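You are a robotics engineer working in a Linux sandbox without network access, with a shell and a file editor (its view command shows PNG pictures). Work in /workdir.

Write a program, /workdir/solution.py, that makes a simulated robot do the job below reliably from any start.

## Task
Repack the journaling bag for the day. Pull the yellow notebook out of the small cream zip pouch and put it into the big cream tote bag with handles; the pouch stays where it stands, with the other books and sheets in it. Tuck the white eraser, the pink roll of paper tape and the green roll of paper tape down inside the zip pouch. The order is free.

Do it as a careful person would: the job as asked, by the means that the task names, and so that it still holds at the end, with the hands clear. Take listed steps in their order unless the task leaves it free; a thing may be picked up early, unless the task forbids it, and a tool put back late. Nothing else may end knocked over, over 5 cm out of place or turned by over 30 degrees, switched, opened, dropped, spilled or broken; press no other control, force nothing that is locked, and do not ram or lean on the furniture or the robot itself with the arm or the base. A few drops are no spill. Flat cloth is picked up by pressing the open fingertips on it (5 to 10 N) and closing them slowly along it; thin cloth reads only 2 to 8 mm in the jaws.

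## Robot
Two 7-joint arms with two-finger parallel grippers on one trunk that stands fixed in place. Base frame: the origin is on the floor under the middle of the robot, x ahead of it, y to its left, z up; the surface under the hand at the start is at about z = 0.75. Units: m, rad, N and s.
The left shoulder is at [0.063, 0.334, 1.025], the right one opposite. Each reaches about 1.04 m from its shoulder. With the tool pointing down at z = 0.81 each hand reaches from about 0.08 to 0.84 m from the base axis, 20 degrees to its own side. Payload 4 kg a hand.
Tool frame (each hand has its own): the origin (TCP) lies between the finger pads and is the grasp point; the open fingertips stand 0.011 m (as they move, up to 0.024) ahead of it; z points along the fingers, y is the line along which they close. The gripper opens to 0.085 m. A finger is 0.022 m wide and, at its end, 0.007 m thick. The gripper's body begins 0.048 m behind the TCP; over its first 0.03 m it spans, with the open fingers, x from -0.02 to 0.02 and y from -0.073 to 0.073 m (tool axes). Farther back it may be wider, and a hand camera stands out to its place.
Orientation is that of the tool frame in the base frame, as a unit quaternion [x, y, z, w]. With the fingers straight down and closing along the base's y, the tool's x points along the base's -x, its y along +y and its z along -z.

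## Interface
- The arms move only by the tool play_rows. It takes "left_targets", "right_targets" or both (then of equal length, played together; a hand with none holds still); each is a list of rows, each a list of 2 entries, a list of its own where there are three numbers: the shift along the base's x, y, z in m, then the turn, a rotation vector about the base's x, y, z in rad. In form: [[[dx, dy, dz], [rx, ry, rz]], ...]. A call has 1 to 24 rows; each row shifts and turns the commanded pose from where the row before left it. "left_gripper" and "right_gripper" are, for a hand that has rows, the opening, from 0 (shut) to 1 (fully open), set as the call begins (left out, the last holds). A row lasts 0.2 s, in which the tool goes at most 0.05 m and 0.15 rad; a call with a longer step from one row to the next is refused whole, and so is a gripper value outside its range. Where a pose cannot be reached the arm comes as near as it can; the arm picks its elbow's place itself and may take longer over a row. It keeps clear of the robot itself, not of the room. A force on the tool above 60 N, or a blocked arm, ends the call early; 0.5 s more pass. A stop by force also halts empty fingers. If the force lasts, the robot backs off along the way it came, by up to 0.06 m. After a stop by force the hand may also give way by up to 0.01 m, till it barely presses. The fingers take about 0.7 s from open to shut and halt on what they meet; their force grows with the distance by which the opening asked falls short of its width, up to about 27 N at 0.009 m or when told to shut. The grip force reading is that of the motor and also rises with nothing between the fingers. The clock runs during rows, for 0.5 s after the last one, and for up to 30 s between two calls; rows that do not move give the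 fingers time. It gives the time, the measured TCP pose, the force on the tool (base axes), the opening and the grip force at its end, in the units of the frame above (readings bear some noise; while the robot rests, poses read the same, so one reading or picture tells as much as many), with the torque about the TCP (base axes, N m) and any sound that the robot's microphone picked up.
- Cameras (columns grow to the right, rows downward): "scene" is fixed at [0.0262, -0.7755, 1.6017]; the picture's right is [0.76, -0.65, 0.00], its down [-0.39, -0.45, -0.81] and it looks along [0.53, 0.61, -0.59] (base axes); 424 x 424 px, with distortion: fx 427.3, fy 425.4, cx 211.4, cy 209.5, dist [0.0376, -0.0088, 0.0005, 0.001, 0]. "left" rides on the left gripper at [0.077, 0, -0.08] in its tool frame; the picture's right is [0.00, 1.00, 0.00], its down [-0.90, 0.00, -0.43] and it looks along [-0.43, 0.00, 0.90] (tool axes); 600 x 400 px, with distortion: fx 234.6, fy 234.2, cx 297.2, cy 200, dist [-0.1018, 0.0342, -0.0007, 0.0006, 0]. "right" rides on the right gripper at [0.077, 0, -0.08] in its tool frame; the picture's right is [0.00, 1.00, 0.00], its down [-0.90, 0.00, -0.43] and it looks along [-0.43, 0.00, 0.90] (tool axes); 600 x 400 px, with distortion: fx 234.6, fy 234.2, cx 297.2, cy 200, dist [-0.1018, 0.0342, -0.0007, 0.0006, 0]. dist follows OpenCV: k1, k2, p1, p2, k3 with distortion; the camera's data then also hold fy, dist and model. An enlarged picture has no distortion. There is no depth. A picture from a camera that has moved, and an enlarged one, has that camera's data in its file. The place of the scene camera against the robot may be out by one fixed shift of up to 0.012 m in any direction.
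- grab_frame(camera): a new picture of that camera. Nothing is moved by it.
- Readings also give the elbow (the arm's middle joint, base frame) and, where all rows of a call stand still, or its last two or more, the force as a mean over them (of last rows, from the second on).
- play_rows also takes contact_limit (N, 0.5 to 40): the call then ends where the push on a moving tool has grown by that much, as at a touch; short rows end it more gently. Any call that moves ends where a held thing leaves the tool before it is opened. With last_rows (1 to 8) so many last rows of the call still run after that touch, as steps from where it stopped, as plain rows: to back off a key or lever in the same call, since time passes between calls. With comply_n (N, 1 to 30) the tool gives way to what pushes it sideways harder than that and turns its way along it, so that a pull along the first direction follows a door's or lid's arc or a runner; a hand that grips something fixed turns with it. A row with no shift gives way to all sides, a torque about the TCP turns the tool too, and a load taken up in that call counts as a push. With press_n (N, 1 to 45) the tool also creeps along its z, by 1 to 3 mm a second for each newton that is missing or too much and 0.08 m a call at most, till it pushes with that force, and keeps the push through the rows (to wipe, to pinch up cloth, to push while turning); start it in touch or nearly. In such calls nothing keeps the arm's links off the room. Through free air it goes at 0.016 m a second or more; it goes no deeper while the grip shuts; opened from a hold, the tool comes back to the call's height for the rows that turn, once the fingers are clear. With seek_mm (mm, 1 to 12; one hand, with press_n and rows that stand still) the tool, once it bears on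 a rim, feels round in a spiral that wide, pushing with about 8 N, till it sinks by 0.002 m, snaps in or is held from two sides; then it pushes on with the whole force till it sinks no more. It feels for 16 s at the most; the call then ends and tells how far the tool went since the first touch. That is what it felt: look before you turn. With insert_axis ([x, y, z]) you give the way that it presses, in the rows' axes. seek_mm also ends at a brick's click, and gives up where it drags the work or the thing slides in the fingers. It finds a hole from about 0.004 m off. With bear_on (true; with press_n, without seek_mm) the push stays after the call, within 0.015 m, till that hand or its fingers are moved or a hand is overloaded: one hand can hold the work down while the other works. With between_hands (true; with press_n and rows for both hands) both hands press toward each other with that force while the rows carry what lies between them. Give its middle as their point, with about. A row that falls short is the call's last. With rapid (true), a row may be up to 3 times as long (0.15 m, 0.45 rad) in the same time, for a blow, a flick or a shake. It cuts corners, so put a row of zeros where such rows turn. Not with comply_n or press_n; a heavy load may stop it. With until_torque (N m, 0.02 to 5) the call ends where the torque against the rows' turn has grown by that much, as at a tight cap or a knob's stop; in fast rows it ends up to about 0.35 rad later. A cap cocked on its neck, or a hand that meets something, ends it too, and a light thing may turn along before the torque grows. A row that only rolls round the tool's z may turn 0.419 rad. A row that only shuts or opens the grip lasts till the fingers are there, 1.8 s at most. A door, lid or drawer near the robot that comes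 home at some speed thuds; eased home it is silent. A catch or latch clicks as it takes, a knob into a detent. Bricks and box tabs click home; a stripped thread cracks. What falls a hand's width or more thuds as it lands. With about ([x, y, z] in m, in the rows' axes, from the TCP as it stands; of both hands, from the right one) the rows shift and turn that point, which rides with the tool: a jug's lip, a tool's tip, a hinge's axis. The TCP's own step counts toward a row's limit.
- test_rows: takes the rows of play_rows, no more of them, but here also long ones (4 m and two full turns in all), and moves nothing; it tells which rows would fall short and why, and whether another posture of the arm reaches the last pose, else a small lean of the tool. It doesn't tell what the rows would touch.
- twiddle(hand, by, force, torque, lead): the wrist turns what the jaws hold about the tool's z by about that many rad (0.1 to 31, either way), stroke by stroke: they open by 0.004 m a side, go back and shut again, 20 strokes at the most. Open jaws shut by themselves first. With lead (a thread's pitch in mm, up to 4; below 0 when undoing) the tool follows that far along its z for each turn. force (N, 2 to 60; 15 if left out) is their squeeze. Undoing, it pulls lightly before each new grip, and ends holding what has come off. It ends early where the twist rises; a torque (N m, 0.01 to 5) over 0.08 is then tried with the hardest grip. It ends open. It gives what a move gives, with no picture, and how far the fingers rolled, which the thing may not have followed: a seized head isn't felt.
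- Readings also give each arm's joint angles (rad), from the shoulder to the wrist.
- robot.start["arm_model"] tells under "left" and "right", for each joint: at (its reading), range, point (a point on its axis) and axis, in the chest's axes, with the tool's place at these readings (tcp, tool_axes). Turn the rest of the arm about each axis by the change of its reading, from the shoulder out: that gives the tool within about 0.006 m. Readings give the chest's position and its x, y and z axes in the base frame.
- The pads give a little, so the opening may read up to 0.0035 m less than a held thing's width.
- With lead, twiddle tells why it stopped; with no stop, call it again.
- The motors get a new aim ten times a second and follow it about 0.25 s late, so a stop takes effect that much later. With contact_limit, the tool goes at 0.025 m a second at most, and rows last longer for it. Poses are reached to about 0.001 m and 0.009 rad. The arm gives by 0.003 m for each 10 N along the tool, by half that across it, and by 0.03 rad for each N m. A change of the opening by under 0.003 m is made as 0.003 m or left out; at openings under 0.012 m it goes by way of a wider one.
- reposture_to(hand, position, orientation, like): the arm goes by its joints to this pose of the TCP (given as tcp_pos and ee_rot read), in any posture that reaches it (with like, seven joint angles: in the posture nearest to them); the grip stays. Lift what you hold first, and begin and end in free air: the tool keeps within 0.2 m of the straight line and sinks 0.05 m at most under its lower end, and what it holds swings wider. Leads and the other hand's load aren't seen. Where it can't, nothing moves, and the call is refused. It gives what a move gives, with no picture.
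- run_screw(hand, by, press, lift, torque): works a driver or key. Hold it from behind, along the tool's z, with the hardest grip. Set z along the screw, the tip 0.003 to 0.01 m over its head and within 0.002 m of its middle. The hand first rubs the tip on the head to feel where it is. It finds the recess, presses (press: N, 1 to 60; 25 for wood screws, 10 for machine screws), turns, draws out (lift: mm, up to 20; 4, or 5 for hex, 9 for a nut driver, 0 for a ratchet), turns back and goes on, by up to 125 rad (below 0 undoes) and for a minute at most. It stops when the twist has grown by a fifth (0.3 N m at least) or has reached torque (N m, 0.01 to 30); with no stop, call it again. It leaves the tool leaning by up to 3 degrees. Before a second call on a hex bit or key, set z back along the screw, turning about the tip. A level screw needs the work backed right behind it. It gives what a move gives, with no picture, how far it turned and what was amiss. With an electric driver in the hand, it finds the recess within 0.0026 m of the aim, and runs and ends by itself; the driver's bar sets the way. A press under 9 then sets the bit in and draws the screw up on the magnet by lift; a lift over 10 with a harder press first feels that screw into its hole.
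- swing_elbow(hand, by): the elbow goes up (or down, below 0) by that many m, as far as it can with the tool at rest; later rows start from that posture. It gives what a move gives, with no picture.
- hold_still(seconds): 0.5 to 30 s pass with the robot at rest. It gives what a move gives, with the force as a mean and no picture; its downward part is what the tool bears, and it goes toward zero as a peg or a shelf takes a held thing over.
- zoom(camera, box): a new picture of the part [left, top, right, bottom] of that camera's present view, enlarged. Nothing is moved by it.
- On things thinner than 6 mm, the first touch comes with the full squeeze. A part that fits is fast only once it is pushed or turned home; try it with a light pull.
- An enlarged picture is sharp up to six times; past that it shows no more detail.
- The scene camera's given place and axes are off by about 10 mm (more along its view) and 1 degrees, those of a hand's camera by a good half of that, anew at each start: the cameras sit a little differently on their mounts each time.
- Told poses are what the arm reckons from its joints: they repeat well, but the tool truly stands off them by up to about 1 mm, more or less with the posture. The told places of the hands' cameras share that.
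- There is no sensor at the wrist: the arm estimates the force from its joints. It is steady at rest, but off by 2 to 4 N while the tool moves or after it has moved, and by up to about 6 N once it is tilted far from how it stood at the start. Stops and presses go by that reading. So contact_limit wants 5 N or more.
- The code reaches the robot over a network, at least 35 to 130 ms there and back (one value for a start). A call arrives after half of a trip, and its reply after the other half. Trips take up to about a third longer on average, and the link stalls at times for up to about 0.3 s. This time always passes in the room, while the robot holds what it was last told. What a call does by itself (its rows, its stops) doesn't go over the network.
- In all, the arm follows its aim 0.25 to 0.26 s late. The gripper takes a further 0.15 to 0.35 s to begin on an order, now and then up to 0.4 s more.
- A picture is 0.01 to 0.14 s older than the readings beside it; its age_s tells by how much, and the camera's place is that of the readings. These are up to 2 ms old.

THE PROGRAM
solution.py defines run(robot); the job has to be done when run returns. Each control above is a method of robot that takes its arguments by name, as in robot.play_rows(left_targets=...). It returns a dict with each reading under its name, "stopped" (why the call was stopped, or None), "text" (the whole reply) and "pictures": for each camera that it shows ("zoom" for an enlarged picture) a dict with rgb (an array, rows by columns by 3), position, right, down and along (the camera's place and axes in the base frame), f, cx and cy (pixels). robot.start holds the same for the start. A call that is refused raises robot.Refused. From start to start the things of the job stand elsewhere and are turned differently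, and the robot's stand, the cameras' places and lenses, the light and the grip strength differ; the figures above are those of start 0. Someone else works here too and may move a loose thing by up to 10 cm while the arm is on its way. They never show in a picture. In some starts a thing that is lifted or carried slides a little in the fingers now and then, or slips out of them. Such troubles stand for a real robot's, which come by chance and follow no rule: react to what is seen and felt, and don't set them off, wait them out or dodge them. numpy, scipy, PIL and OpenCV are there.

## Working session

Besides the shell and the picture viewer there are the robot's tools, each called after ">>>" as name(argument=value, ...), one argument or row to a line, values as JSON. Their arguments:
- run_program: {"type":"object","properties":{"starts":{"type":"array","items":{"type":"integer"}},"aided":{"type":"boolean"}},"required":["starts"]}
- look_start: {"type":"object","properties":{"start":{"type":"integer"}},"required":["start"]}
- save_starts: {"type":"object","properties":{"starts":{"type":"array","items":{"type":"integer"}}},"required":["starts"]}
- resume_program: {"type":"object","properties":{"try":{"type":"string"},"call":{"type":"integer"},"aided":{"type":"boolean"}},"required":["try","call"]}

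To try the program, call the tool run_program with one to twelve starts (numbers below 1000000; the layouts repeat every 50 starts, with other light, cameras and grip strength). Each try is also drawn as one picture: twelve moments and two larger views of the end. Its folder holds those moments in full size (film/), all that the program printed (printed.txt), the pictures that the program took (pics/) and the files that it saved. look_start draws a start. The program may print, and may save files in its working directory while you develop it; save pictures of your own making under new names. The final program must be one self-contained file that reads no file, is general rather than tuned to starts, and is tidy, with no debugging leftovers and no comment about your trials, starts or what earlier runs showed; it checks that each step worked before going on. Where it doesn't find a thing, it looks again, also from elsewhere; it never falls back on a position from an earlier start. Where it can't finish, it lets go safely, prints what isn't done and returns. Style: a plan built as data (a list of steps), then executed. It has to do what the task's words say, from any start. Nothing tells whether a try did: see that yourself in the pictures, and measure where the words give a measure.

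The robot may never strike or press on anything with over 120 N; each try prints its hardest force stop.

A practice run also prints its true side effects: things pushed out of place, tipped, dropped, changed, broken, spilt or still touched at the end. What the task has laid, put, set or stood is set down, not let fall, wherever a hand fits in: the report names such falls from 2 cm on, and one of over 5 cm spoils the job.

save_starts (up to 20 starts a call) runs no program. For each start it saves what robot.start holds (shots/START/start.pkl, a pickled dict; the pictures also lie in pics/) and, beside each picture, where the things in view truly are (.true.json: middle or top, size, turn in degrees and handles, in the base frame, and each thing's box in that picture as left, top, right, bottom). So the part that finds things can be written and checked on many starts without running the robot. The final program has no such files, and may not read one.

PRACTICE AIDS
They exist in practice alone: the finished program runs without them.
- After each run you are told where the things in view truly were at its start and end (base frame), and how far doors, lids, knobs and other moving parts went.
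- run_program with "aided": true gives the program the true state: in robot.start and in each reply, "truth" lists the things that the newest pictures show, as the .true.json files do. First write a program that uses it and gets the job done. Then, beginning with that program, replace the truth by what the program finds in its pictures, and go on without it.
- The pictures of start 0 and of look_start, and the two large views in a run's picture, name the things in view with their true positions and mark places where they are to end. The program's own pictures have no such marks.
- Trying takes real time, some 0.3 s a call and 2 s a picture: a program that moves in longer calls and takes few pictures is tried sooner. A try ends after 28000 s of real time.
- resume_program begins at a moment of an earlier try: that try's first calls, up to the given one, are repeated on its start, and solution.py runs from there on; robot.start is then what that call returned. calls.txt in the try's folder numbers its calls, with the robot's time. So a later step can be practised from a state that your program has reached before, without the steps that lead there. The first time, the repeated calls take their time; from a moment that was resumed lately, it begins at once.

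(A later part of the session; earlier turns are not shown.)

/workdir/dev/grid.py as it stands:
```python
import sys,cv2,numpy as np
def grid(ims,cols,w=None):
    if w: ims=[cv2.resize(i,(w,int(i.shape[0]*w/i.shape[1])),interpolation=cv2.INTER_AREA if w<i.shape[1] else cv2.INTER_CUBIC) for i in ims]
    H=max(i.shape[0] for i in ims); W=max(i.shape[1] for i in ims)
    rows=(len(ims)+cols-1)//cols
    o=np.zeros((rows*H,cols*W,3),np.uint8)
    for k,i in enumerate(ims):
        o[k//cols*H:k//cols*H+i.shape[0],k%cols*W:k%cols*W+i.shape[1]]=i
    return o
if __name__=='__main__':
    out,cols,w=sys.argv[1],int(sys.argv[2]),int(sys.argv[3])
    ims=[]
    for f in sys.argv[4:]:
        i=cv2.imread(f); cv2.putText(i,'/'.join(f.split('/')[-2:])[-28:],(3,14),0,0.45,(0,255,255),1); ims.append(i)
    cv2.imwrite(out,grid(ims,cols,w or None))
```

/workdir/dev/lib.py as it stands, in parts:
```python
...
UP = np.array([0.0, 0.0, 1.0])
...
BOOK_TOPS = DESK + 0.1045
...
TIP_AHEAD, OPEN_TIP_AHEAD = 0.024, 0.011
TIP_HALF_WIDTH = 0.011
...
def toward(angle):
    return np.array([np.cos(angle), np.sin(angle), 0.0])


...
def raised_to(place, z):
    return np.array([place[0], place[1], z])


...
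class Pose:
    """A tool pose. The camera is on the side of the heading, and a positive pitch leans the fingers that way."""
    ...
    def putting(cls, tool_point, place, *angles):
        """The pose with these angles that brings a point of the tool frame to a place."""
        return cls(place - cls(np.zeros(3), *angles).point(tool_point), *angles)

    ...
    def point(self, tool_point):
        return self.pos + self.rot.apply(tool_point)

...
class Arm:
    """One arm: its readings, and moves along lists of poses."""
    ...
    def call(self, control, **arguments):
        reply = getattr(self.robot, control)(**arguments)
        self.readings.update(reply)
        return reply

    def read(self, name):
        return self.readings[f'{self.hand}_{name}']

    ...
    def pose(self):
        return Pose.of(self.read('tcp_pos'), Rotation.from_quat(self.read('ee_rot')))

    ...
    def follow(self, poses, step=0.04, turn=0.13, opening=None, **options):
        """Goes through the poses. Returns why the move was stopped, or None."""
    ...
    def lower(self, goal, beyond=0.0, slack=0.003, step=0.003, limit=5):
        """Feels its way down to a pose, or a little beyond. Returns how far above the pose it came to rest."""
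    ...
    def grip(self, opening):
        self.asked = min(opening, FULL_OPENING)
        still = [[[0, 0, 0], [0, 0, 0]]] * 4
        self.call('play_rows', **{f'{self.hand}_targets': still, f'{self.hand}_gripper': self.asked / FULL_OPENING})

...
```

```bash
cd /workdir/runs/066_start409; cut -c1-260 printed.txt | head -60
```

```text
start 110.7 [ 0.6686 -0.3526  0.9737] -7.6 0.0136 [-1.3, 1.5, -2.6] [-0.06, -0.12, -0.06] 18.7
    {'name': 'yellow notebook', 'centre': [0.67, -0.358, 0.901], 'yaw': 92.0, 'tilt': 95, 'foot_top_z': [0.843, 0.96]}
    {'name': 'white memo book', 'centre': [0.678, -0.344, 0.803], 'yaw': -98.0, 'tilt': 86, 'foot_top_z': [0.751, 0.855]}
None
up 111.9 [ 0.6689 -0.3523  0.9894] -7.6 0.0136 [-0.9, 0.0, -2.2] [0.08, -0.01, -0.01] 18.9
    {'name': 'yellow notebook', 'centre': [0.67, -0.358, 0.917], 'yaw': 92.0, 'tilt': 95, 'foot_top_z': [0.859, 0.976]}
    {'name': 'white memo book', 'centre': [0.678, -0.343, 0.803], 'yaw': -98.0, 'tilt': 86, 'foot_top_z': [0.751, 0.855]}
None
turn 3 112.7 [ 0.6678 -0.3524  0.9911] -4.6 0.0136 [-0.3, 0.5, -1.8] [0.05, -0.14, 0.09] 18.6
    {'name': 'yellow notebook', 'centre': [0.67, -0.359, 0.919], 'yaw': 100.0, 'tilt': 95, 'foot_top_z': [0.86, 0.978]}
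    {'name': 'white memo book', 'centre': [0.678, -0.342, 0.803], 'yaw': -98.0, 'tilt': 87, 'foot_top_z': [0.751, 0.855]}
stopped in row 1 (right hand): the held thing left the tool; the commanded pose is now the measured one
turn 6 113.7 [ 0.669  -0.3528  0.9914] -1.4 0.0044 [-0.2, 2.0, 0.2] [-0.34, 0.02, 0.09] 0.0
    {'name': 'yellow notebook', 'centre': [0.679, -0.247, 0.805], 'yaw': -103.0, 'tilt': 76, 'foot_top_z': [0.747, 0.862]}
    {'name': 'white memo book', 'centre': [0.68, -0.325, 0.802], 'yaw': 82.0, 'tilt': 106, 'foot_top_z': [0.751, 0.854]}
    {'name': 'grey notebook', 'centre': [0.672, -0.352, 0.8], 'yaw': 82.0, 'tilt': 119, 'foot_top_z': [0.751, 0.849]}
None
turn 9 114.4 [ 0.669  -0.3524  0.9895] 1.5 0.0088 [-0.9, 1.0, -0.8] [-0.19, -0.07, 0.1] 0.1
    {'name': 'yellow notebook', 'centre': [0.68, -0.208, 0.77], 'yaw': -97.0, 'tilt': 10, 'foot_top_z': [0.749, 0.79]}
    {'name': 'grey notebook', 'centre': [0.676, -0.31, 0.786], 'yaw': 82.0, 'tilt': 160, 'foot_top_z': [0.759, 0.812]}
    {'name': 'white memo book', 'centre': [0.684, -0.293, 0.777], 'yaw': 82.0, 'tilt': 160, 'foot_top_z': [0.752, 0.801]}
```

```bash
cd /workdir; cat dev/lib.py > solution.py; cat >> solution.py <<'EOF'

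def show(r):
    for t in r.get('truth', []) or []:
        if t['name'] in ('yellow notebook','yellow notebook cover'):
            print('   ', {k: t[k] for k in t if k not in ('box', 'size','moves','shut_open','name')})
def run(robot):
    arm = Arm(robot, 'right', dict(robot.start))
    def st(tag):
        print(tag, arm.readings['time'], arm.pose.pos.round(4), round(np.degrees(arm.pose.heading),1), round(np.degrees(arm.pose.roll),1), arm.opening, arm.read('wrist_force'), arm.read('wrist_torque'), arm.read('grasp_force'))
        show(robot.grab_frame(camera='right'))
    st('start')
    robot.zoom(camera='right', box=[220,200,380,400])
    for i in range(5):
        arm.call('hold_still', seconds=1.0); st('hold')
    robot.zoom(camera='right', box=[220,200,380,400])
EOF
```

```text
(no output)
```

>>> resume_program(
  try="064_start409",
  call=39,
  aided=true,
)

```text
start 409: the program ran to its end; ended at 119 s after 13 calls; force stops 0; side effects: yellow notebook was dropped, not set down; yellow notebook was let fall 9 cm into its place; picture: runs/067_start409/film.png
truly, at the start (base frame, m): yellow notebook middle [0.677, -0.356, 0.808], turned 82.0 degrees; canvas tote bag middle [0.968, -0.176, 0.834]; eraser middle [0.421, -0.367, 0.756], turned 145.0 degrees; canvas zip pouch middle [0.671, -0.355, 0.808]; washi tape roll middle [0.69, -0.156, 0.757], turned -78.0 degrees; washi tape roll middle [0.724, -0.241, 0.757], turned -18.0 degrees
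truly, at the end (base frame, m): yellow notebook middle [0.675, -0.358, 0.808], turned 82.0 degrees; canvas tote bag middle [0.968, -0.176, 0.834]; eraser middle [0.421, -0.367, 0.756], turned 145.0 degrees; canvas zip pouch middle [0.671, -0.356, 0.808]; washi tape roll middle [0.69, -0.156, 0.757], turned -78.0 degrees; washi tape roll middle [0.724, -0.241, 0.757], turned -18.0 degrees; pouch zip slider middle [0.764, -0.366, 0.874], turned 168.0 degrees; zip pull middle [0.761, -0.377, 0.868], turned to 25.0 degrees (shut 0.0, open 25.0); key ring middle [0.76, -0.387, 0.853], turned to -22.4 degrees (shut 0.0, open 120.0); yellow notebook cover middle [0.675, -0.351, 0.807], turned to 0.0 degrees (shut 0.0, open 180.0); kraft card middle [0.666, -0.383, 0.807], its own corners [[0.621, -0.381, 0.751], [0.71, -0.393, 0.751], [0.711, -0.385, 0.863], [0.622, -0.373, 0.863]], 15% lying open; sticker sheet middle [0.662, -0.382, 0.807], its own corners [[0.604, -0.378, 0.751], [0.719, -0.393, 0.751], [0.72, -0.385, 0.862], [0.605, -0.369, 0.862]], 14% lying open; sticker sheet middle [0.662, -0.381, 0.805], its own corners [[0.601, -0.377, 0.751], [0.722, -0.393, 0.751], [0.723, -0.385, 0.859], [0.602, -0.369, 0.859]], 16% lying open; grey notebook cover middle [0.671, -0.366, 0.803], turned to -0.0 degrees (shut 0.0, open 180.0); white memo book cover middle [0.679, -0.334, 0.804], turned to -0.0 degrees (shut 0.0, open 180.0); white memo book middle [0.678, -0.341, 0.803], turned -96.0 degrees
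truly, parts that move: yellow notebook cover turns from 0 (shut) to 180 (open) degrees: -0 at the start, -0 to -0 on the way, 0 at the end; zip pull turns from 0 (shut) to 25 (open) degrees: 25 at the start, 25 to 25 on the way, 25 at the end; key ring turns from 0 (shut) to 120 (open) degrees: -23.4 at the start, -23.4 to -22.3 on the way, -22.4 at the end; white memo book cover turns from 0 (shut) to 180 (open) degrees: -0 at the start, -0 to -0 on the way, -0 at the end; grey notebook cover turns from 0 (shut) to 180 (open) degrees: -0 at the start, -0 to -0 on the way, -0 at the end
start 110.7 [ 0.6686 -0.3526  0.9737] -7.6 -0.1 0.0136 [-1.3, 1.5, -2.6] [-0.06, -0.12, -0.06] 18.7
    {'centre': [0.67, -0.358, 0.901], 'yaw': 92.0, 'tilt': 95, 'foot_top_z': [0.843, 0.96]}
    {'centre': [0.671, -0.352, 0.9], 'handles': [[0.671, -0.347, 0.95]], 'axis': [-0.99, 0.13, -0.01], 'pivot': [0.671, -0.356, 0.847], 'now': -0.0}
hold 112.4 [ 0.6687 -0.3527  0.9732] -7.6 -0.1 0.0136 [-1.3, 1.5, -2.7] [-0.06, -0.12, -0.07] 18.3
    {'centre': [0.67, -0.358, 0.901], 'yaw': 92.0, 'tilt': 95, 'foot_top_z': [0.843, 0.959]}
    {'centre': [0.671, -0.352, 0.899], 'handles': [[0.671, -0.347, 0.949]], 'axis': [-0.99, 0.13, -0.01], 'pivot': [0.671, -0.356, 0.847], 'now': -0.0}
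hold 113.9 [ 0.669  -0.3528  0.9735] -7.6 -0.1 0.0044 [-1.6, 1.3, -1.0] [-0.12, -0.25, 0.03] 0.1
    {'centre': [0.674, -0.358, 0.808], 'yaw': 82.0, 'tilt': 91, 'foot_top_z': [0.751, 0.865]}
    {'centre': [0.675, -0.351, 0.807], 'handles': [[0.676, -0.35, 0.857]], 'axis': [-0.99, 0.13, 0.0], 'pivot': [0.675, -0.352, 0.754], 'now': 0.0}
hold 115.5 [ 0.6688 -0.3528  0.9729] -7.6 -0.1 0.0092 [-1.6, 1.3, -1.1] [-0.11, -0.25, 0.04] 0.1
    {'centre': [0.675, -0.358, 0.808], 'yaw': 82.0, 'tilt': 91, 'foot_top_z': [0.751, 0.865]}
    {'centre': [0.675, -0.351, 0.807], 'handles': [[0.676, -0.35, 0.857]], 'axis': [-0.99, 0.13, 0.0], 'pivot': [0.675, -0.352, 0.754], 'now': 0.0}
hold 117.1 [ 0.6689 -0.3528  0.9729] -7.6 -0.1 0.0092 [-1.6, 1.3, -1.1] [-0.11, -0.26, 0.03] 0.1
    {'centre': [0.675, -0.358, 0.808], 'yaw': 82.0, 'tilt': 91, 'foot_top_z': [0.751, 0.865]}
    {'centre': [0.675, -0.351, 0.807], 'handles': [[0.676, -0.35, 0.857]], 'axis': [-0.99, 0.13, 0.0], 'pivot': [0.675, -0.352, 0.754], 'now': 0.0}
hold 118.8 [ 0.6688 -0.3528  0.9729] -7.6 -0.1 0.0092 [-1.6, 1.3, -1.0] [-0.11, -0.25, 0.03] 0.0
    {'centre': [0.675, -0.358, 0.808], 'yaw': 82.0, 'tilt': 91, 'foot_top_z': [0.751, 0.865]}
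    {'centre': [0.675, -0.351, 0.807], 'handles': [[0.676, -0.35, 0.857]], 'axis': [-0.99, 0.13, 0.0], 'pivot': [0.675, -0.352, 0.754], 'now': 0.0}
```

```bash
cd /workdir/runs/067_start409; cut -c1-260 printed.txt | head -60; ls pics | grep png | tr '\n' ' '
```

```text
start 110.7 [ 0.6686 -0.3526  0.9737] -7.6 -0.1 0.0136 [-1.3, 1.5, -2.6] [-0.06, -0.12, -0.06] 18.7
    {'centre': [0.67, -0.358, 0.901], 'yaw': 92.0, 'tilt': 95, 'foot_top_z': [0.843, 0.96]}
    {'centre': [0.671, -0.352, 0.9], 'handles': [[0.671, -0.347, 0.95]], 'axis': [-0.99, 0.13, -0.01], 'pivot': [0.671, -0.356, 0.847], 'now': -0.0}
hold 112.4 [ 0.6687 -0.3527  0.9732] -7.6 -0.1 0.0136 [-1.3, 1.5, -2.7] [-0.06, -0.12, -0.07] 18.3
    {'centre': [0.67, -0.358, 0.901], 'yaw': 92.0, 'tilt': 95, 'foot_top_z': [0.843, 0.959]}
    {'centre': [0.671, -0.352, 0.899], 'handles': [[0.671, -0.347, 0.949]], 'axis': [-0.99, 0.13, -0.01], 'pivot': [0.671, -0.356, 0.847], 'now': -0.0}
hold 113.9 [ 0.669  -0.3528  0.9735] -7.6 -0.1 0.0044 [-1.6, 1.3, -1.0] [-0.12, -0.25, 0.03] 0.1
    {'centre': [0.674, -0.358, 0.808], 'yaw': 82.0, 'tilt': 91, 'foot_top_z': [0.751, 0.865]}
    {'centre': [0.675, -0.351, 0.807], 'handles': [[0.676, -0.35, 0.857]], 'axis': [-0.99, 0.13, 0.0], 'pivot': [0.675, -0.352, 0.754], 'now': 0.0}
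hold 115.5 [ 0.6688 -0.3528  0.9729] -7.6 -0.1 0.0092 [-1.6, 1.3, -1.1] [-0.11, -0.25, 0.04] 0.1
    {'centre': [0.675, -0.358, 0.808], 'yaw': 82.0, 'tilt': 91, 'foot_top_z': [0.751, 0.865]}
    {'centre': [0.675, -0.351, 0.807], 'handles': [[0.676, -0.35, 0.857]], 'axis': [-0.99, 0.13, 0.0], 'pivot': [0.675, -0.352, 0.754], 'now': 0.0}
hold 117.1 [ 0.6689 -0.3528  0.9729] -7.6 -0.1 0.0092 [-1.6, 1.3, -1.1] [-0.11, -0.26, 0.03] 0.1
    {'centre': [0.675, -0.358, 0.808], 'yaw': 82.0, 'tilt': 91, 'foot_top_z': [0.751, 0.865]}
    {'centre': [0.675, -0.351, 0.807], 'handles': [[0.676, -0.35, 0.857]], 'axis': [-0.99, 0.13, 0.0], 'pivot': [0.675, -0.352, 0.754], 'now': 0.0}
hold 118.8 [ 0.6688 -0.3528  0.9729] -7.6 -0.1 0.0092 [-1.6, 1.3, -1.0] [-0.11, -0.25, 0.03] 0.0
    {'centre': [0.675, -0.358, 0.808], 'yaw': 82.0, 'tilt': 91, 'foot_top_z': [0.751, 0.865]}
    {'centre': [0.675, -0.351, 0.807], 'handles': [[0.676, -0.35, 0.857]], 'axis': [-0.99, 0.13, 0.0], 'pivot': [0.675, -0.352, 0.754], 'now': 0.0}
053_right.png 054_zoom.png 056_right.png 058_right.png 061_right.png 063_right.png 065_right.png 066_zoom.png 
```

```bash
cd /workdir; ls -lt dev | head -100 | awk '{print $6,$7,$8,$9}' | tr '\n' ';'; echo; ls runs | sed 's/_start.*//' | uniq -c | tr '\n' ';'; for d in runs/00[1-9]*; do echo "== $d $(wc -l < $d/calls.txt) $(wc -l < $d/solution.py)"; done; grep -il 'wedge\|spread\|pry' runs/0[0-4]*/solution.py | head -30
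```

```text
   ;Dec 26 00:05 d402.py;Dec 25 23:12 lib_v8.py;Dec 25 23:12 find_v8.py;Dec 25 23:12 job_v8.py;Dec 25 23:12 lib.py;Dec 25 23:12 arm.py;Dec 25 23:12 cam.py;Dec 25 23:12 find.py;Dec 25 23:12 head.py;Dec 25 23:12 job.py;Dec 25 23:12 ed6.py;Dec 25 23:11 dbg.py;Dec 25 23:11 ed5.py;Dec 25 23:10 t37.py;Dec 25 23:00 x16.py;Dec 25 20:57 find_v7.py;Dec 25 20:57 job_v7.py;Dec 25 20:56 t36.py;Dec 25 20:50 x14.py;Dec 25 20:50 t35.py;Dec 25 20:50 ed4.py;Dec 25 20:27 ed3.py;Dec 25 20:09 x15.py;Dec 25 19:50 ed2.py;Dec 25 19:47 ed1.py;Dec 25 19:47 find_v6.py;Dec 25 19:47 job_v6.py;Dec 25 19:43 x13.py;Dec 25 19:43 t34.py;Dec 25 19:41 t33.py;Dec 25 19:24 st.txt;Dec 25 19:23 state.py;Dec 25 19:23 x12.py;Dec 25 19:16 x11.py;Dec 25 18:55 find_v5.py;Dec 25 18:55 job_v5.py;Dec 25 18:55 t32.py;Dec 25 18:54 t31.py;Dec 25 18:45 x10.py;Dec 25 17:38 t30.py;Dec 25 17:35 x9.py;Dec 25 16:41 x8.py;Dec 25 16:40 t29.py;Dec 25 16:38 t28.py;Dec 25 16:12 t27.py;Dec 25 16:11 t26.py;Dec 25 16:11 t25.py;Dec 25 16:11 find_v4.py;Dec 25 16:11 job_v4.py;Dec 25 15:48 feas.py;Dec 25 15:47 t24.py;Dec 25 15:47 find_v3.py;Dec 25 15:47 job_v3.py;Dec 25 14:54 x7h.py;Dec 25 14:54 x7.py;Dec 25 14:50 t23.py;Dec 25 14:50 find_v2.py;Dec 25 14:50 job_v2.py;Dec 25 14:47 t22.py;Dec 25 14:46 t21.py;Dec 25 14:40 x6.py;Dec 25 14:21 x5.py;Dec 25 13:37 job_v1.py;Dec 25 13:33 t20.py;Dec 25 13:25 x4.py;Dec 25 13:22 x3.py;Dec 25 13:14 x2.py;Dec 25 13:07 x1.py;Dec 25 12:57 d2.py;Dec 25 09:11 build.sh;Dec 25 08:57 t19.py;Dec 25 08:55 er.npy;Dec 25 08:53 t18.py;Dec 25 08:51 t17.py;Dec 25 08:49 t16.py;Dec 25 08:48 t15.py;Dec 25 08:47 t14.py;Dec 25 08:45 t13.py;Dec 25 08:45 data.py;Dec 25 08:39 t12.py;Dec 25 08:39 t11.py;Dec 25 08:37 t10.py;Dec 25 08:34 t9.py;Dec 25 08:33 mean.pkl;Dec 25 08:30 t8.py;Dec 25 08:23 aid2.py;Dec 25 08:19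 t6.py;Dec 25 08:19 t7.py;Dec 25 08:12 show.py;Dec 25 08:02 t5.py;Dec 25 08:02 aid1.py;Dec 25 07:53 e10.py;Dec 25 07:44 e9.py;Dec 25 07:40 e8.py;Dec 25 07:38 e7.py;Dec 25 07:27 e6.py;Dec 25 07:26 t4.py;Dec 25 07:23 e5.py;Dec 25 07:20 e4.py;
      1 002;      1 005;      1 006;      1 007;      1 008;      1 009;      1 010;      1 011;      1 012;      1 013;      1 014;      1 015;      4 016;      2 017;      4 018;     12 019;      6 020;      1 021;      1 022;      1 023;      1 024;      1 025;      1 026;      1 027;      1 028;      4 029;      1 030;      1 031;      1 032;      1 033;     12 034;      4 035;      6 036;      1 037;     12 038;      1 039;      1 040;      1 041;      1 042;      1 043;     12 044;      1 045;      1 046;      1 047;      1 048;      1 049;      1 050;      1 051;      1 052;      1 053;      1 054;      1 055;      1 056;      1 057;      1 058;      1 059;      1 060;      1 061;     12 062;      1 063;     12 064;      1 065;      1 066;      1 067;== runs/002_start1  
== runs/005_start0 22 85
== runs/006_start0 31 127
== runs/007_start0 30 121
== runs/008_start0 43 118
== runs/009_start0 63 118
runs/031_start246/solution.py
runs/032_start246/solution.py
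runs/033_start246/solution.py
runs/034_start251/solution.py
runs/034_start252/solution.py
runs/034_start257/solution.py
runs/034_start260/solution.py
runs/034_start262/solution.py
runs/034_start280/solution.py
runs/034_start281/solution.py
runs/034_start284/solution.py
runs/034_start285/solution.py
runs/034_start293/solution.py
runs/034_start294/solution.py
runs/034_start296/solution.py
runs/035_start251/solution.py
runs/035_start257/solution.py
runs/035_start280/solution.py
runs/035_start296/solution.py
runs/036_start251/solution.py
runs/036_start257/solution.py
runs/036_start301/solution.py
runs/036_start303/solution.py
runs/036_start305/solution.py
runs/036_start307/solution.py
runs/037_start257/solution.py
runs/038_start306/solution.py
runs/038_start307/solution.py
runs/038_start314/solution.py
runs/038_start316/solution.pybash: runs/002_start1/calls.txt: No such file or directory
bash: runs/002_start1/solution.py: No such file or directory
```

```bash
cd /workdir/dev; for f in e1.py e2.py e3.py e4.py e5.py; do echo "=== $f"; tail -32 $f | cut -c1-170; done 2>&1 | head -150; cat /workdir/runs/005_start0/printed.txt | cut -c1-220 | tail -30
```

```text
=== e1.py
def run(robot):
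    R = Rob(robot)
    print(os.getcwd(), type(robot.start['truth']))
    tr = robot.start['truth']
    P = np.array(thing(tr, 'canvas zip pouch')[0]['centre']); T = np.array(thing(tr, 'canvas tote bag')[0]['centre'])
    A = R.right
    r = R.left.go([0.35, 0.4, 1.2]); print(r['text']); print(r.keys(), r['pictures'].keys())
    yaw = np.radians(-8)
    r = A.go([P[0] + 0.0, P[1], 1.0], tool_rot(yaw)); A.say('above')
    R.pic('right', 'p0'); R.pic('right', 'p0z', [200, 100, 400, 300])
    r = A.go([P[0] + 0.07, P[1] - 0.01, 1.0], tool_rot(yaw)); A.say('above')
    R.pic('right', 'p1'); R.pic('right', 'p1z', [200, 10, 400, 210])
    r = A.go([P[0] + 0.07, P[1] + 0.05, 1.0], tool_rot(yaw)); A.say('above')
    R.pic('right', 'p2'); R.pic('right', 'p2z', [130, 10, 330, 210])
    r = A.go([P[0] + 0.07, P[1] - 0.07, 1.0], tool_rot(yaw)); A.say('above')
    R.pic('right', 'p3'); R.pic('right', 'p3z', [270, 10, 470, 210])
    r = A.go([0.8, T[1], 1.1], tool_rot(0, 0.3)); A.say('tote')
    R.pic('right', 't0'); R.pic('right', 't0z', [180, 60, 420, 300])
    r = A.go([0.95, T[1], 1.1], tool_rot(0, 0.6)); A.say('tote'); print(r['text'])
    R.pic('right', 't1'); R.pic('right', 't1z', [180, 0, 420, 200])
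    R.pic('scene', 's'); R.pic('scene', 'sz', [280, 150, 410, 280]); R.pic('scene', 'sz2', [280, 260, 390, 370])
    R.dump()
    for k, v in R.saved.items():
        print(k, v['rgb'].shape, v['f'], v['cx'], v['cy'], v.get('fy'), v.get('dist'))
    for k in ['p1', 't1']:
        for t in R.saved[k]['truth']: print(k, t)
=== e2.py
    pref = np.array([0,0.5,0,1.2,0,1.2,0])
    def view(tag, cam, look, zoom=None, first=False):
        cam = np.array(cam); d = np.array(look) - cam; d /= np.linalg.norm(d)
        # tool frame whose camera axis is d, picture's right along -y
        y = np.array([0, -1.0, 0]); y -= d * (y @ d); y /= np.linalg.norm(y)
        dn = np.cross(d, y)
        Mt = np.array([[0, 1, 0], [-0.9025, 0, -0.4307], [-0.4307, 0, 0.9025]]).T
        rot = Rot.from_matrix(np.array([y, dn, d]).T @ Mt.T)
        pos = cam - rot.apply([0.077, 0, -0.08])
        q, e = C.ik(pos, rot, pref, pref)
        print(tag, pos, e)
        if first: r = R.call('reposture_to', hand='right', position=pos.tolist(), orientation=rot.as_quat().tolist(), like=q.tolist())
        else: r = A.go(pos, rot)
        A.say(tag); print(R.last['right_joint angles'], [l for l in r['text'].split('\n') if 'reach' in l])
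        R.pic('right', tag); R.pic('right', tag + 'z', zoom or [170, 110, 430, 290])
    view('p0', P + [0, 0, 0.33], P, [210, 140, 390, 260], True)
    view('p1', P + [0, 0.12, 0.3], P+[0,0,0.04], [180, 120, 420, 280])
    view('p2', P + [0, -0.12, 0.3], P+[0,0,0.04], [180, 120, 420, 280])
    view('p3', P + [-0.15, 0, 0.3], P+[0,0,0.04], [180, 120, 420, 280])
    view('p4', P + [0.13, 0, 0.3], P+[0,0,0.04], [180, 120, 420, 280])
    z = [150, 100, 450, 300]
    view('t0', T + [-0.2, 0, 0.36], T+[0,0,0.04], z)
    view('t1', T + [-0.1, 0, 0.38], T+[0,0,0.04], z)
    view('t2', T + [-0.15, 0.16, 0.35], T+[0,0,0.04], z)
    view('t3', T + [-0.15, -0.2, 0.35], T+[0,0,0.04], z)
    view('t4', T + [-0.04, 0, 0.35], T+[0.06,0,0.04], z)
    R.dump()
    seen = {}
    for k in R.saved:
        for t in R.saved[k]['truth']: seen[t['name'] + str(round(t['centre'][1], 3))] = t
    for k in sorted(seen):
        if seen[k]['centre'][0] > 0.6 and 'handles' not in seen[k] and 'moves' not in seen[k]: print(seen[k])
=== e3.py
def run(robot):
    R = Rob(robot)
    tr = robot.start['truth']
    N = np.array(thing(tr, 'yellow notebook')[0]['centre'])
    A = R.right
    r = R.left.go([0.35, 0.4, 1.2])
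    repost(R, 'right', [0.42, -0.48, 0.95], flip_rot(0, 0))
    for w in [0.0, 0.02, 0.045, 0.085]:
        A.go([0.42, -0.48, 0.785], flip_rot(), grip=w); A.grip(w); A.say('pre')
        A.go([0.42, -0.48, 0.75], step=0.002, contact_limit=6); A.say('touch')
        R.call('hold_still', seconds=0.5); A.say('still')
        A.go([0.42, -0.48, 0.785])
    yaw = np.radians(-7.6); rot = flip_rot(yaw, 0)
    u = np.array([np.cos(yaw), np.sin(yaw), 0])
    A.go([0.42, -0.48, 1.0], rot, grip=0.024)
    A.go([N[0], N[1], 0.95], rot); A.say('above'); R.pic('right', 'a'); 
    A.go([N[0], N[1], 0.895], rot); A.say('above'); R.pic('right', 'b');  R.pic('right', 'bz', [200, 200, 400, 400])
    A.go([N[0], N[1], 0.865], rot, step=0.002, contact_limit=5); A.say('down'); R.pic('right', 'cz', [200, 200, 400, 400])
    brief(R.saved['cz']['truth'], ['note', 'book', 'canvas zip'])
    R.dump()
=== e4.py
def run(robot):
    R = Rob(robot); A = R.right
    names = ['note', 'book', 'canvas', 'album']
    def look(tag):
        A.say(tag); p = R.pic('right', tag); brief(R.saved[tag]['truth'], names)
    yaw = np.radians(-7.6); rot = flip_rot(yaw, 0)
    u = np.array([np.cos(yaw), np.sin(yaw), 0])
    A.go(A.pos + [0, 0.0015, 0.0015], rot, step=0.002)
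    A.grip(0, 5); look('a')
    p0 = A.pos
    A.go(p0 - 0.007 * u + [0, 0, 0.004], rot, step=0.002); A.say('shift')
    for h in [0.012, 0.022, 0.05, 0.09, 0.15]:
        A.go(p0 - 0.007 * u + [0, 0, h], rot, step=0.006); A.say('up')
        if h in (0.022, 0.09): look('b%d' % (h * 1000))
    look('c')
    R.pic('scene', 'sz', [270, 220, 400, 370])
    R.dump()
=== e5.py
def run(robot):
    R = Rob(robot); A = R.right
    names = ['yellow', 'canvas tote', 'journal', 'planner']
    def look(tag):
        A.say(tag); print(R.last['right_joint angles']); p = R.pic('scene', tag, [270, 130, 410, 270]); brief(R.saved[tag]['truth'], names)
    def pose(al): return Rot.from_euler('y', -np.radians(al)) * flip_rot(np.radians(-90), 0)
    def at(edge, al): return np.array(edge) - pose(al).apply([0, 0, 0.128])
    y = -0.265
    A.go(A.pos + [0, 0, 0.05])
    A.go([0.68, -0.4, 1.08], pose(0), step=0.02, turn=0.1); A.say()
    r = A.go(at([0.912, y, 0.95], 30), pose(30), step=0.02, turn=0.1); print(notes(r)); look('a')
    r = A.go(at([0.912, y, 0.87], 27), pose(27), step=0.01); print(notes(r)); look('b')
    R.pic('right', 'bh')
    for z, x, al in [(0.855, 0.914, 26), (0.84, 0.916, 25), (0.825, 0.917, 24), (0.81, 0.918, 23), (0.795, 0.919, 22), (0.78, 0.92, 22)]:
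        r = A.go(at([x, y, z], al), pose(al), step=0.004, contact_limit=15); print(notes(r)); look('c%d' % (z * 1000))
    R.pic('right', 'dh')
    R.dump()
p1 {'name': 'eraser', 'centre': [0.296, -0.218, 0.756], 'size': [0.062, 0.022, 0.012], 'yaw': -161.0, 'tilt': 0, 'foot_top_z': [0.75, 0.762]}
p1 {'name': 'canvas zip pouch', 'centre': [0.671, -0.455, 0.808], 'corners': [[0.759, -0.435, 0.75], [0.592, -0.413, 0.75], [0.583, -0.476, 0.751], [0.751, -0.499, 0.75]], 'top_z': 0.878}
p1 {'name': 'washi tape roll', 'centre': [0.48, -0.378, 0.757], 'size': [0.042, 0.042, 0.015], 'yaw': 70.0, 'tilt': 0, 'foot_top_z': [0.75, 0.765]}
p1 {'name': 'washi tape roll', 'centre': [0.452, -0.069, 0.757], 'size': [0.042, 0.042, 0.015], 'yaw': -22.0, 'tilt': 0, 'foot_top_z': [0.75, 0.765]}
p1 {'name': 'zip pull', 'centre': [0.759, -0.478, 0.877], 'handles': [[0.759, -0.479, 0.877]], 'moves': 'turns', 'axis': [0.95, -0.29, 0.05], 'pivot': [0.763, -0.464, 0.879], 'now': -5.7, 'shut_open': [0.0, 25.0]}
p1 {'name': 'pouch zip slider', 'centre': [0.763, -0.464, 0.875], 'size': [0.011, 0.009, 0.005], 'yaw': 169.0, 'tilt': 4, 'foot_top_z': [0.873, 0.878]}
p1 {'name': 'key ring', 'centre': [0.757, -0.492, 0.868], 'moves': 'turns', 'axis': [1.0, 0.05, 0.05], 'pivot': [0.756, -0.488, 0.876], 'now': -2.6, 'shut_open': [0.0, 120.0]}
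p1 {'name': 'lobster clasp', 'centre': [0.757, -0.503, 0.847], 'moves': 'turns', 'axis': [-0.1, -0.91, 0.41], 'pivot': [0.757, -0.497, 0.86], 'now': -1.8, 'shut_open': [0.0, 110.0]}
p1 {'name': 'swivel eye', 'centre': [0.757, -0.509, 0.831], 'moves': 'turns', 'axis': [0.04, -0.37, -0.93], 'pivot': [0.757, -0.508, 0.835], 'now': 3.5, 'shut_open': [0.0, 175.0]}
p1 {'name': 'chain link', 'centre': [0.757, -0.514, 0.819], 'moves': 'turns', 'axis': [0.99, -0.12, 0.05], 'pivot': [0.757, -0.511, 0.826], 'now': 0.2, 'shut_open': [0.0, 110.0]}
p1 {'name': 'yellow notebook cover', 'centre': [0.678, -0.449, 0.807], 'handles': [[0.678, -0.449, 0.857]], 'moves': 'turns', 'axis': [-0.99, 0.13, 0.0], 'pivot': [0.678, -0.45, 0.754], 'now': 0.0, 'shut_open': [0.0, 180
p1 {'name': 'kraft card', 'centre': [0.666, -0.481, 0.807], 'corners': [[0.711, -0.485, 0.863], [0.622, -0.473, 0.863], [0.621, -0.477, 0.751], [0.711, -0.489, 0.751]], 'top_z': 0.863, 'own_corners': [[0.621, -0.477, 0.7
p1 {'name': 'white memo book cover', 'centre': [0.68, -0.433, 0.804], 'handles': [[0.68, -0.433, 0.853]], 'moves': 'turns', 'axis': [-0.99, 0.14, 0.0], 'pivot': [0.68, -0.433, 0.752], 'now': -0.0, 'shut_open': [0.0, 180.
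p1 {'name': 'white memo book', 'centre': [0.679, -0.439, 0.803], 'size': [0.104, 0.146, 0.011], 'yaw': -89.0, 'tilt': 90, 'foot_top_z': [0.751, 0.855]}
t1 {'name': 'yellow notebook', 'centre': [0.677, -0.456, 0.808], 'size': [0.114, 0.156, 0.01], 'yaw': 82.0, 'tilt': 90, 'foot_top_z': [0.751, 0.865]}
t1 {'name': 'canvas tote bag', 'centre': [0.968, -0.276, 0.834], 'corners': [[1.055, -0.398, 0.751], [1.05, -0.152, 0.751], [0.81, -0.212, 0.901], [0.821, -0.365, 0.893]], 'top_z': 0.959}
t1 {'name': 'eraser', 'centre': [0.296, -0.218, 0.756], 'size': [0.062, 0.022, 0.012], 'yaw': -161.0, 'tilt': 0, 'foot_top_z': [0.75, 0.762]}
t1 {'name': 'canvas zip pouch', 'centre': [0.671, -0.455, 0.808], 'corners': [[0.759, -0.435, 0.75], [0.592, -0.413, 0.75], [0.583, -0.476, 0.751], [0.751, -0.499, 0.75]], 'top_z': 0.878}
t1 {'name': 'washi tape roll', 'centre': [0.48, -0.378, 0.757], 'size': [0.042, 0.042, 0.015], 'yaw': 70.0, 'tilt': 0, 'foot_top_z': [0.75, 0.765]}
t1 {'name': 'washi tape roll', 'centre': [0.452, -0.069, 0.757], 'size': [0.042, 0.042, 0.015], 'yaw': -22.0, 'tilt': 0, 'foot_top_z': [0.75, 0.765]}
t1 {'name': 'pouch zip slider', 'centre': [0.763, -0.464, 0.875], 'size': [0.011, 0.009, 0.005], 'yaw': 169.0, 'tilt': 4, 'foot_top_z': [0.873, 0.878]}
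t1 {'name': 'zip pull', 'centre': [0.759, -0.478, 0.877], 'handles': [[0.759, -0.479, 0.877]], 'moves': 'turns', 'axis': [0.95, -0.29, 0.05], 'pivot': [0.763, -0.464, 0.879], 'now': -5.7, 'shut_open': [0.0, 25.0]}
t1 {'name': 'key ring', 'centre': [0.757, -0.492, 0.868], 'moves': 'turns', 'axis': [1.0, 0.05, 0.05], 'pivot': [0.756, -0.488, 0.876], 'now': -2.6, 'shut_open': [0.0, 120.0]}
t1 {'name': 'lobster clasp', 'centre': [0.757, -0.503, 0.847], 'moves': 'turns', 'axis': [-0.1, -0.91, 0.41], 'pivot': [0.757, -0.497, 0.86], 'now': -1.8, 'shut_open': [0.0, 110.0]}
t1 {'name': 'flowered planner strap', 'centre': [0.962, -0.27, 0.878], 'handles': [[0.954, -0.27, 0.852]], 'moves': 'turns', 'axis': [0.0, 1.0, 0.0], 'pivot': [0.99, -0.27, 0.889], 'now': -0.0, 'shut_open': [0.0, 90.0]}
t1 {'name': 'white memo book cover', 'centre': [0.68, -0.433, 0.804], 'handles': [[0.68, -0.433, 0.853]], 'moves': 'turns', 'axis': [-0.99, 0.14, 0.0], 'pivot': [0.68, -0.433, 0.752], 'now': -0.0, 'shut_open': [0.0, 180.
t1 {'name': 'yellow notebook cover', 'centre': [0.678, -0.449, 0.807], 'handles': [[0.678, -0.449, 0.857]], 'moves': 'turns', 'axis': [-0.99, 0.13, 0.0], 'pivot': [0.678, -0.45, 0.754], 'now': 0.0, 'shut_open': [0.0, 180
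t1 {'name': 'white memo book', 'centre': [0.679, -0.439, 0.803], 'size': [0.104, 0.146, 0.011], 'yaw': -89.0, 'tilt': 90, 'foot_top_z': [0.751, 0.855]}
t1 {'name': 'chain link', 'centre': [0.757, -0.514, 0.819], 'moves': 'turns', 'axis': [0.99, -0.12, 0.05], 'pivot': [0.757, -0.511, 0.826], 'now': 0.2, 'shut_open': [0.0, 110.0]}
t1 {'name': 'grey notebook cover', 'centre': [0.671, -0.462, 0.803], 'handles': [[0.672, -0.461, 0.852]], 'moves': 'turns', 'axis': [-0.99, 0.13, 0.0], 'pivot': [0.671, -0.462, 0.752], 'now': -0.0, 'shut_open': [0.0, 180
```

```bash
cd /workdir; cat > dev/y1.py <<'EOF'

def show(r):
    out=[]
    for t in r.get('truth', []) or []:
        if t['name'] in ('yellow notebook','grey notebook','white memo book','black sticker album','canvas zip pouch'):
            out.append(f"{t['name'][:5]} {t['centre']} {t.get('tilt')} {t.get('foot_top_z', t.get('top_z'))}")
        if t['name'].endswith('cover') and t['name'][:4] in ('grey','whit','blac'):
            out.append(f"{t['name'][:5]}c top {t['handles'][0][1] if 'handles' in t else None} piv {t['pivot'][1]}")
    print('    ', ' | '.join(out))
def run(robot):
    arm = Arm(robot, 'right', dict(robot.start))
    def st(tag, r=None):
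        print(tag, r, arm.readings['time'], arm.pose.pos.round(4), round(np.degrees(arm.pose.roll),1), arm.opening, arm.read('wrist_force'), arm.read('grasp_force'))
        show(robot.grab_frame(camera='right'))
        robot.zoom(camera='right', box=[150,0,450,400])
    p = arm.pose
    across = toward(p.heading + np.pi/2)
    corner = [-TIP_HALF_WIDTH, 0, TIP_AHEAD]
    base = raised_to(p.point(corner), BOOK_TOPS)
    W = 0.015
    def at(v, dl, dr):
        roll = np.arcsin((dr - dl) / 1000 / (W + 0.007))
        return Pose.putting(corner, base + across * v / 1000 - UP * (dl + dr) / 2000, p.heading, p.pitch, roll)
    st('start')
    st('down', arm.lower(at(0, -1, -1), step=0.002))
    arm.grip(W); st('narrow')
    for v, dl, dr in [(9,-1,-1),(9,-1,4),(-7,-1,4),(-7,4,4),(0,6,6),(0,14,14)]:
        st(f'{v} {dl} {dr}', arm.follow([at(v,dl,dr)], step=0.004, turn=0.08, contact_limit=6))
    arm.grip(0); st('shut')
EOF
cat dev/lib.py dev/y1.py > solution.py
```

```text
(no output)
```

>>> resume_program(
  try="064_start409",
  call=35,
  aided=true,
)

```text
start 409: the program ran to its end; ended at 118 s after 29 calls; force stops 0; side effects: yellow notebook is still touched; yellow notebook cover is still touched; picture: runs/068_start409/film.png
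truly, at the start (base frame, m): yellow notebook middle [0.677, -0.356, 0.808], turned 82.0 degrees; canvas tote bag middle [0.968, -0.176, 0.834]; eraser middle [0.421, -0.367, 0.756], turned 145.0 degrees; canvas zip pouch middle [0.671, -0.355, 0.808]; washi tape roll middle [0.69, -0.156, 0.757], turned -78.0 degrees; washi tape roll middle [0.724, -0.241, 0.757], turned -18.0 degrees
truly, at the end (base frame, m): yellow notebook middle [0.677, -0.359, 0.808], turned 96.0 degrees; canvas tote bag middle [0.968, -0.176, 0.834]; eraser middle [0.421, -0.367, 0.756], turned 145.0 degrees; canvas zip pouch middle [0.671, -0.356, 0.808]; washi tape roll middle [0.69, -0.156, 0.757], turned -78.0 degrees; washi tape roll middle [0.724, -0.241, 0.757], turned -18.0 degrees; yellow notebook cover middle [0.678, -0.352, 0.807], turned to -0.0 degrees (shut 0.0, open 180.0); grey notebook cover middle [0.671, -0.364, 0.803], turned to -0.0 degrees (shut 0.0, open 180.0); sticker sheet middle [0.662, -0.381, 0.807], its own corners [[0.605, -0.373, 0.751], [0.72, -0.389, 0.751], [0.72, -0.387, 0.862], [0.605, -0.372, 0.862]], 9% lying open; kraft card middle [0.666, -0.385, 0.807], its own corners [[0.621, -0.377, 0.751], [0.711, -0.389, 0.751], [0.71, -0.391, 0.863], [0.621, -0.38, 0.863]], 13% lying open; sticker sheet middle [0.663, -0.379, 0.805], its own corners [[0.602, -0.371, 0.751], [0.723, -0.388, 0.751], [0.723, -0.387, 0.859], [0.602, -0.371, 0.859]], 9% lying open; white memo book middle [0.678, -0.341, 0.803], turned -97.0 degrees; grey notebook middle [0.67, -0.372, 0.802], turned 86.0 degrees; white memo book cover middle [0.679, -0.334, 0.804], turned to -0.0 degrees (shut 0.0, open 180.0); black sticker album middle [0.679, -0.332, 0.799], turned -98.0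 degrees; black sticker album cover middle [0.679, -0.329, 0.8], turned to -0.0 degrees (shut 0.0, open 180.0)
truly, parts that move: yellow notebook cover turns from 0 (shut) to 180 (open) degrees: 0 at the start, 0 to 0 on the way, -0 at the end; grey notebook cover turns from 0 (shut) to 180 (open) degrees: -0 at the start, -0 to -0 on the way, -0 at the end; white memo book cover turns from 0 (shut) to 180 (open) degrees: -0 at the start, -0 to -0 on the way, -0 at the end; black sticker album cover turns from 0 (shut) to 180 (open) degrees: -0 at the start, -0 to -0 on the way, -0 at the end; zip pull turns from 0 (shut) to 25 (open) degrees: -5.7 at the start, -5.7 to 25 on the way, 25 at the end; lobster clasp turns from 0 (shut) to 110 (open) degrees: -1.8 at the start, -1.8 to -1.8 on the way, -1.8 at the end; flowered planner strap turns from 0 (shut) to 90 (open) degrees: -0 at the start, -0 to -0 on the way, -0 at the end; flowered planner cover turns from 0 (shut) to 180 (open) degrees: 0 at the start, 0 to 0 on the way, 0 at the end
94 [0.751, 0.855] | grey  [0.671, -0.365, 0.803] 95 [0.751, 0.855] | whitec top -0.326 piv -0.333 | black [0.679, -0.327, 0.799] 93 [0.751, 0.847]
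-7 -1 4 None 112.0 [ 0.6754 -0.3662  0.88  ] 13.5 0.0156 [0.4, 1.4, 5.8] 0.1
     yello [0.677, -0.359, 0.808] 88 [0.751, 0.865] | canva [0.671, -0.357, 0.808] None 0.879 | grey c top -0.367 piv -0.364 | grey  [0.67, -0.374, 0.802] 88 [0.751, 0.854] | white [0.678, -0.342, 0.803] 87 [0.751, 0.855] | whitec top -0.339 piv -0.334
-7 4 4 stopped in row 4 (right hand): the force on the tool changed by as much as was asked; the commanded pose now lies on the row's line, as far along as the tool got 113.4 [ 0.676  -0.3629  0.8815] 8.2 0.0152 [-0.5, 3.1, 3.4] 0.3
     yello [0.677, -0.358, 0.808] 89 [0.751, 0.865] | canva [0.671, -0.356, 0.808] None 0.878 | grey c top -0.364 piv -0.364 | grey  [0.67, -0.372, 0.802] 90 [0.751, 0.854] | white [0.678, -0.341, 0.803] 88 [0.751, 0.855] | whitec top -0.337 piv -0.334
0 6 6 stopped in row 4 (right hand): the force on the tool changed by as much as was asked; the commanded pose now lies on the row's line, as far along as the tool got 114.8 [ 0.677  -0.358   0.8795] 4.3 0.0152 [-0.4, -0.2, 1.4] 0.2
     yello [0.678, -0.357, 0.808] 89 [0.751, 0.865] | canva [0.671, -0.355, 0.808] None 0.878 | grey c top -0.362 piv -0.364 | grey  [0.67, -0.371, 0.802] 91 [0.751, 0.854] | white [0.678, -0.34, 0.803] 89 [0.751, 0.855] | whitec top -0.335 piv -0.333 | black [0.679, -0.331, 0.799] 89 [0.751, 0.847] | blackc top -0.329 piv -0.328
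0 14 14 stopped in row 3 (right hand): the force on the tool changed by as much as was asked; the commanded pose now lies on the row's line, as far along as the tool got 116.0 [ 0.6772 -0.3586  0.8792] 3.0 0.0152 [1.0, 0.4, 1.1] 0.4
     yello [0.677, -0.357, 0.808] 88 [0.751, 0.865] | canva [0.671, -0.356, 0.808] None 0.878 | grey c top -0.363 piv -0.364 | grey  [0.67, -0.372, 0.802] 90 [0.751, 0.854] | white [0.678, -0.341, 0.803] 89 [0.751, 0.855] | whitec top -0.336 piv -0.333 | black [0.679, -0.332, 0.799] 88 [0.751, 0.847] | blackc top -0.331 piv -0.328
shut None 117.9 [ 0.6772 -0.3584  0.8803] 2.6 0.0132 [0.1, 1.6, 1.6] 22.9
     yello [0.677, -0.359, 0.808] 90 [0.751, 0.865] | canva [0.671, -0.356, 0.808] None 0.878 | grey c top -0.364 piv -0.364 | white [0.678, -0.341, 0.803] 89 [0.751, 0.855] | grey  [0.67, -0.372, 0.802] 90 [0.751, 0.854] | whitec top -0.335 piv -0.333 | black [0.679, -0.332, 0.799] 89 [0.751, 0.847] | blackc top -0.33 piv -0.328
```

```bash
cd /workdir/runs/068_start409; cut -c1-330 printed.txt | head -60; cd pics;  python /workdir/dev/grid.py /workdir/v/a.png 5 360 $(ls *zoom.png)
```

```text
start None 104.1 [ 0.676  -0.3539  0.8912] 0.1 0.022 [-1.0, 1.0, -0.4] 0.0
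     yello [0.677, -0.356, 0.808] 90 [0.751, 0.865] | canva [0.671, -0.355, 0.808] None 0.878 | grey c top -0.361 piv -0.362 | white [0.679, -0.34, 0.803] 90 [0.751, 0.855] | whitec top -0.334 piv -0.333 | grey  [0.67, -0.37, 0.802] 91 [0.751, 0.854]
down -0.00047429591580938624 106.0 [ 0.6759 -0.3537  0.8799] 0.1 0.022 [0.1, 1.2, -0.4] 0.1
     yello [0.677, -0.356, 0.808] 90 [0.751, 0.865] | canva [0.671, -0.355, 0.808] None 0.878 | grey c top -0.361 piv -0.362 | white [0.679, -0.34, 0.803] 90 [0.751, 0.855] | whitec top -0.334 piv -0.333 | grey  [0.67, -0.37, 0.802] 91 [0.751, 0.854] | black [0.679, -0.331, 0.799] 89 [0.751, 0.847] | blackc top -0.329 piv -0.328
narrow None 107.8 [ 0.6759 -0.3537  0.8799] 0.1 0.0152 [0.6, 1.4, -0.4] 0.0
     yello [0.677, -0.356, 0.808] 90 [0.751, 0.865] | canva [0.671, -0.355, 0.808] None 0.878 | grey c top -0.361 piv -0.362 | white [0.679, -0.34, 0.803] 90 [0.751, 0.855] | whitec top -0.334 piv -0.333 | grey  [0.67, -0.37, 0.802] 91 [0.751, 0.854] | black [0.679, -0.331, 0.799] 89 [0.751, 0.847] | blackc top -0.329 piv -0.328
9 -1 -1 None 109.1 [ 0.6777 -0.3456  0.8811] 0.0 0.0152 [0.0, 1.0, -0.2] 0.4
     yello [0.678, -0.352, 0.808] 95 [0.751, 0.865] | canva [0.672, -0.353, 0.808] None 0.879 | white [0.679, -0.337, 0.803] 93 [0.751, 0.855] | whitec top -0.328 piv -0.333 | grey c top -0.357 piv -0.362 | grey  [0.671, -0.368, 0.803] 93 [0.751, 0.855] | black [0.679, -0.328, 0.799] 92 [0.751, 0.847]
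9 -1 4 None 110.4 [ 0.6771 -0.3491  0.8803] 13.0 0.0148 [1.0, 0.9, 2.7] 0.1
     yello [0.678, -0.351, 0.808] 95 [0.751, 0.865] | canva [0.672, -0.353, 0.808] None 0.879 | grey c top -0.353 piv -0.362 | white [0.679, -0.336, 0.803] 94 [0.751, 0.855] | grey  [0.671, -0.365, 0.803] 95 [0.751, 0.855] | whitec top -0.326 piv -0.333 | black [0.679, -0.327, 0.799] 93 [0.751, 0.847]
-7 -1 4 None 112.0 [ 0.6754 -0.3662  0.88  ] 13.5 0.0156 [0.4, 1.4, 5.8] 0.1
     yello [0.677, -0.359, 0.808] 88 [0.751, 0.865] | canva [0.671, -0.357, 0.808] None 0.879 | grey c top -0.367 piv -0.364 | grey  [0.67, -0.374, 0.802] 88 [0.751, 0.854] | white [0.678, -0.342, 0.803] 87 [0.751, 0.855] | whitec top -0.339 piv -0.334
-7 4 4 stopped in row 4 (right hand): the force on the tool changed by as much as was asked; the commanded pose now lies on the row's line, as far along as the tool got 113.4 [ 0.676  -0.3629  0.8815] 8.2 0.0152 [-0.5, 3.1, 3.4] 0.3
     yello [0.677, -0.358, 0.808] 89 [0.751, 0.865] | canva [0.671, -0.356, 0.808] None 0.878 | grey c top -0.364 piv -0.364 | grey  [0.67, -0.372, 0.802] 90 [0.751, 0.854] | white [0.678, -0.341, 0.803] 88 [0.751, 0.855] | whitec top -0.337 piv -0.334
0 6 6 stopped in row 4 (right hand): the force on the tool changed by as much as was asked; the commanded pose now lies on the row's line, as far along as the tool got 114.8 [ 0.677  -0.358   0.8795] 4.3 0.0152 [-0.4, -0.2, 1.4] 0.2
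     yello [0.678, -0.357, 0.808] 89 [0.751, 0.865] | canva [0.671, -0.355, 0.808] None 0.878 | grey c top -0.362 piv -0.364 | grey  [0.67, -0.371, 0.802] 91 [0.751, 0.854] | white [0.678, -0.34, 0.803] 89 [0.751, 0.855] | whitec top -0.335 piv -0.333 | black [0.679, -0.331, 0.799] 89 [0.751, 0.847] | blackc top -0.329 piv -0.32
0 14 14 stopped in row 3 (right hand): the force on the tool changed by as much as was asked; the commanded pose now lies on the row's line, as far along as the tool got 116.0 [ 0.6772 -0.3586  0.8792] 3.0 0.0152 [1.0, 0.4, 1.1] 0.4
     yello [0.677, -0.357, 0.808] 88 [0.751, 0.865] | canva [0.671, -0.356, 0.808] None 0.878 | grey c top -0.363 piv -0.364 | grey  [0.67, -0.372, 0.802] 90 [0.751, 0.854] | white [0.678, -0.341, 0.803] 89 [0.751, 0.855] | whitec top -0.336 piv -0.333 | black [0.679, -0.332, 0.799] 88 [0.751, 0.847] | blackc top -0.331 piv -0.3
shut None 117.9 [ 0.6772 -0.3584  0.8803] 2.6 0.0132 [0.1, 1.6, 1.6] 22.9
     yello [0.677, -0.359, 0.808] 90 [0.751, 0.865] | canva [0.671, -0.356, 0.808] None 0.878 | grey c top -0.364 piv -0.364 | white [0.678, -0.341, 0.803] 89 [0.751, 0.855] | grey  [0.67, -0.372, 0.802] 90 [0.751, 0.854] | whitec top -0.335 piv -0.333 | black [0.679, -0.332, 0.799] 89 [0.751, 0.847] | blackc top -0.33 piv -0.32
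```

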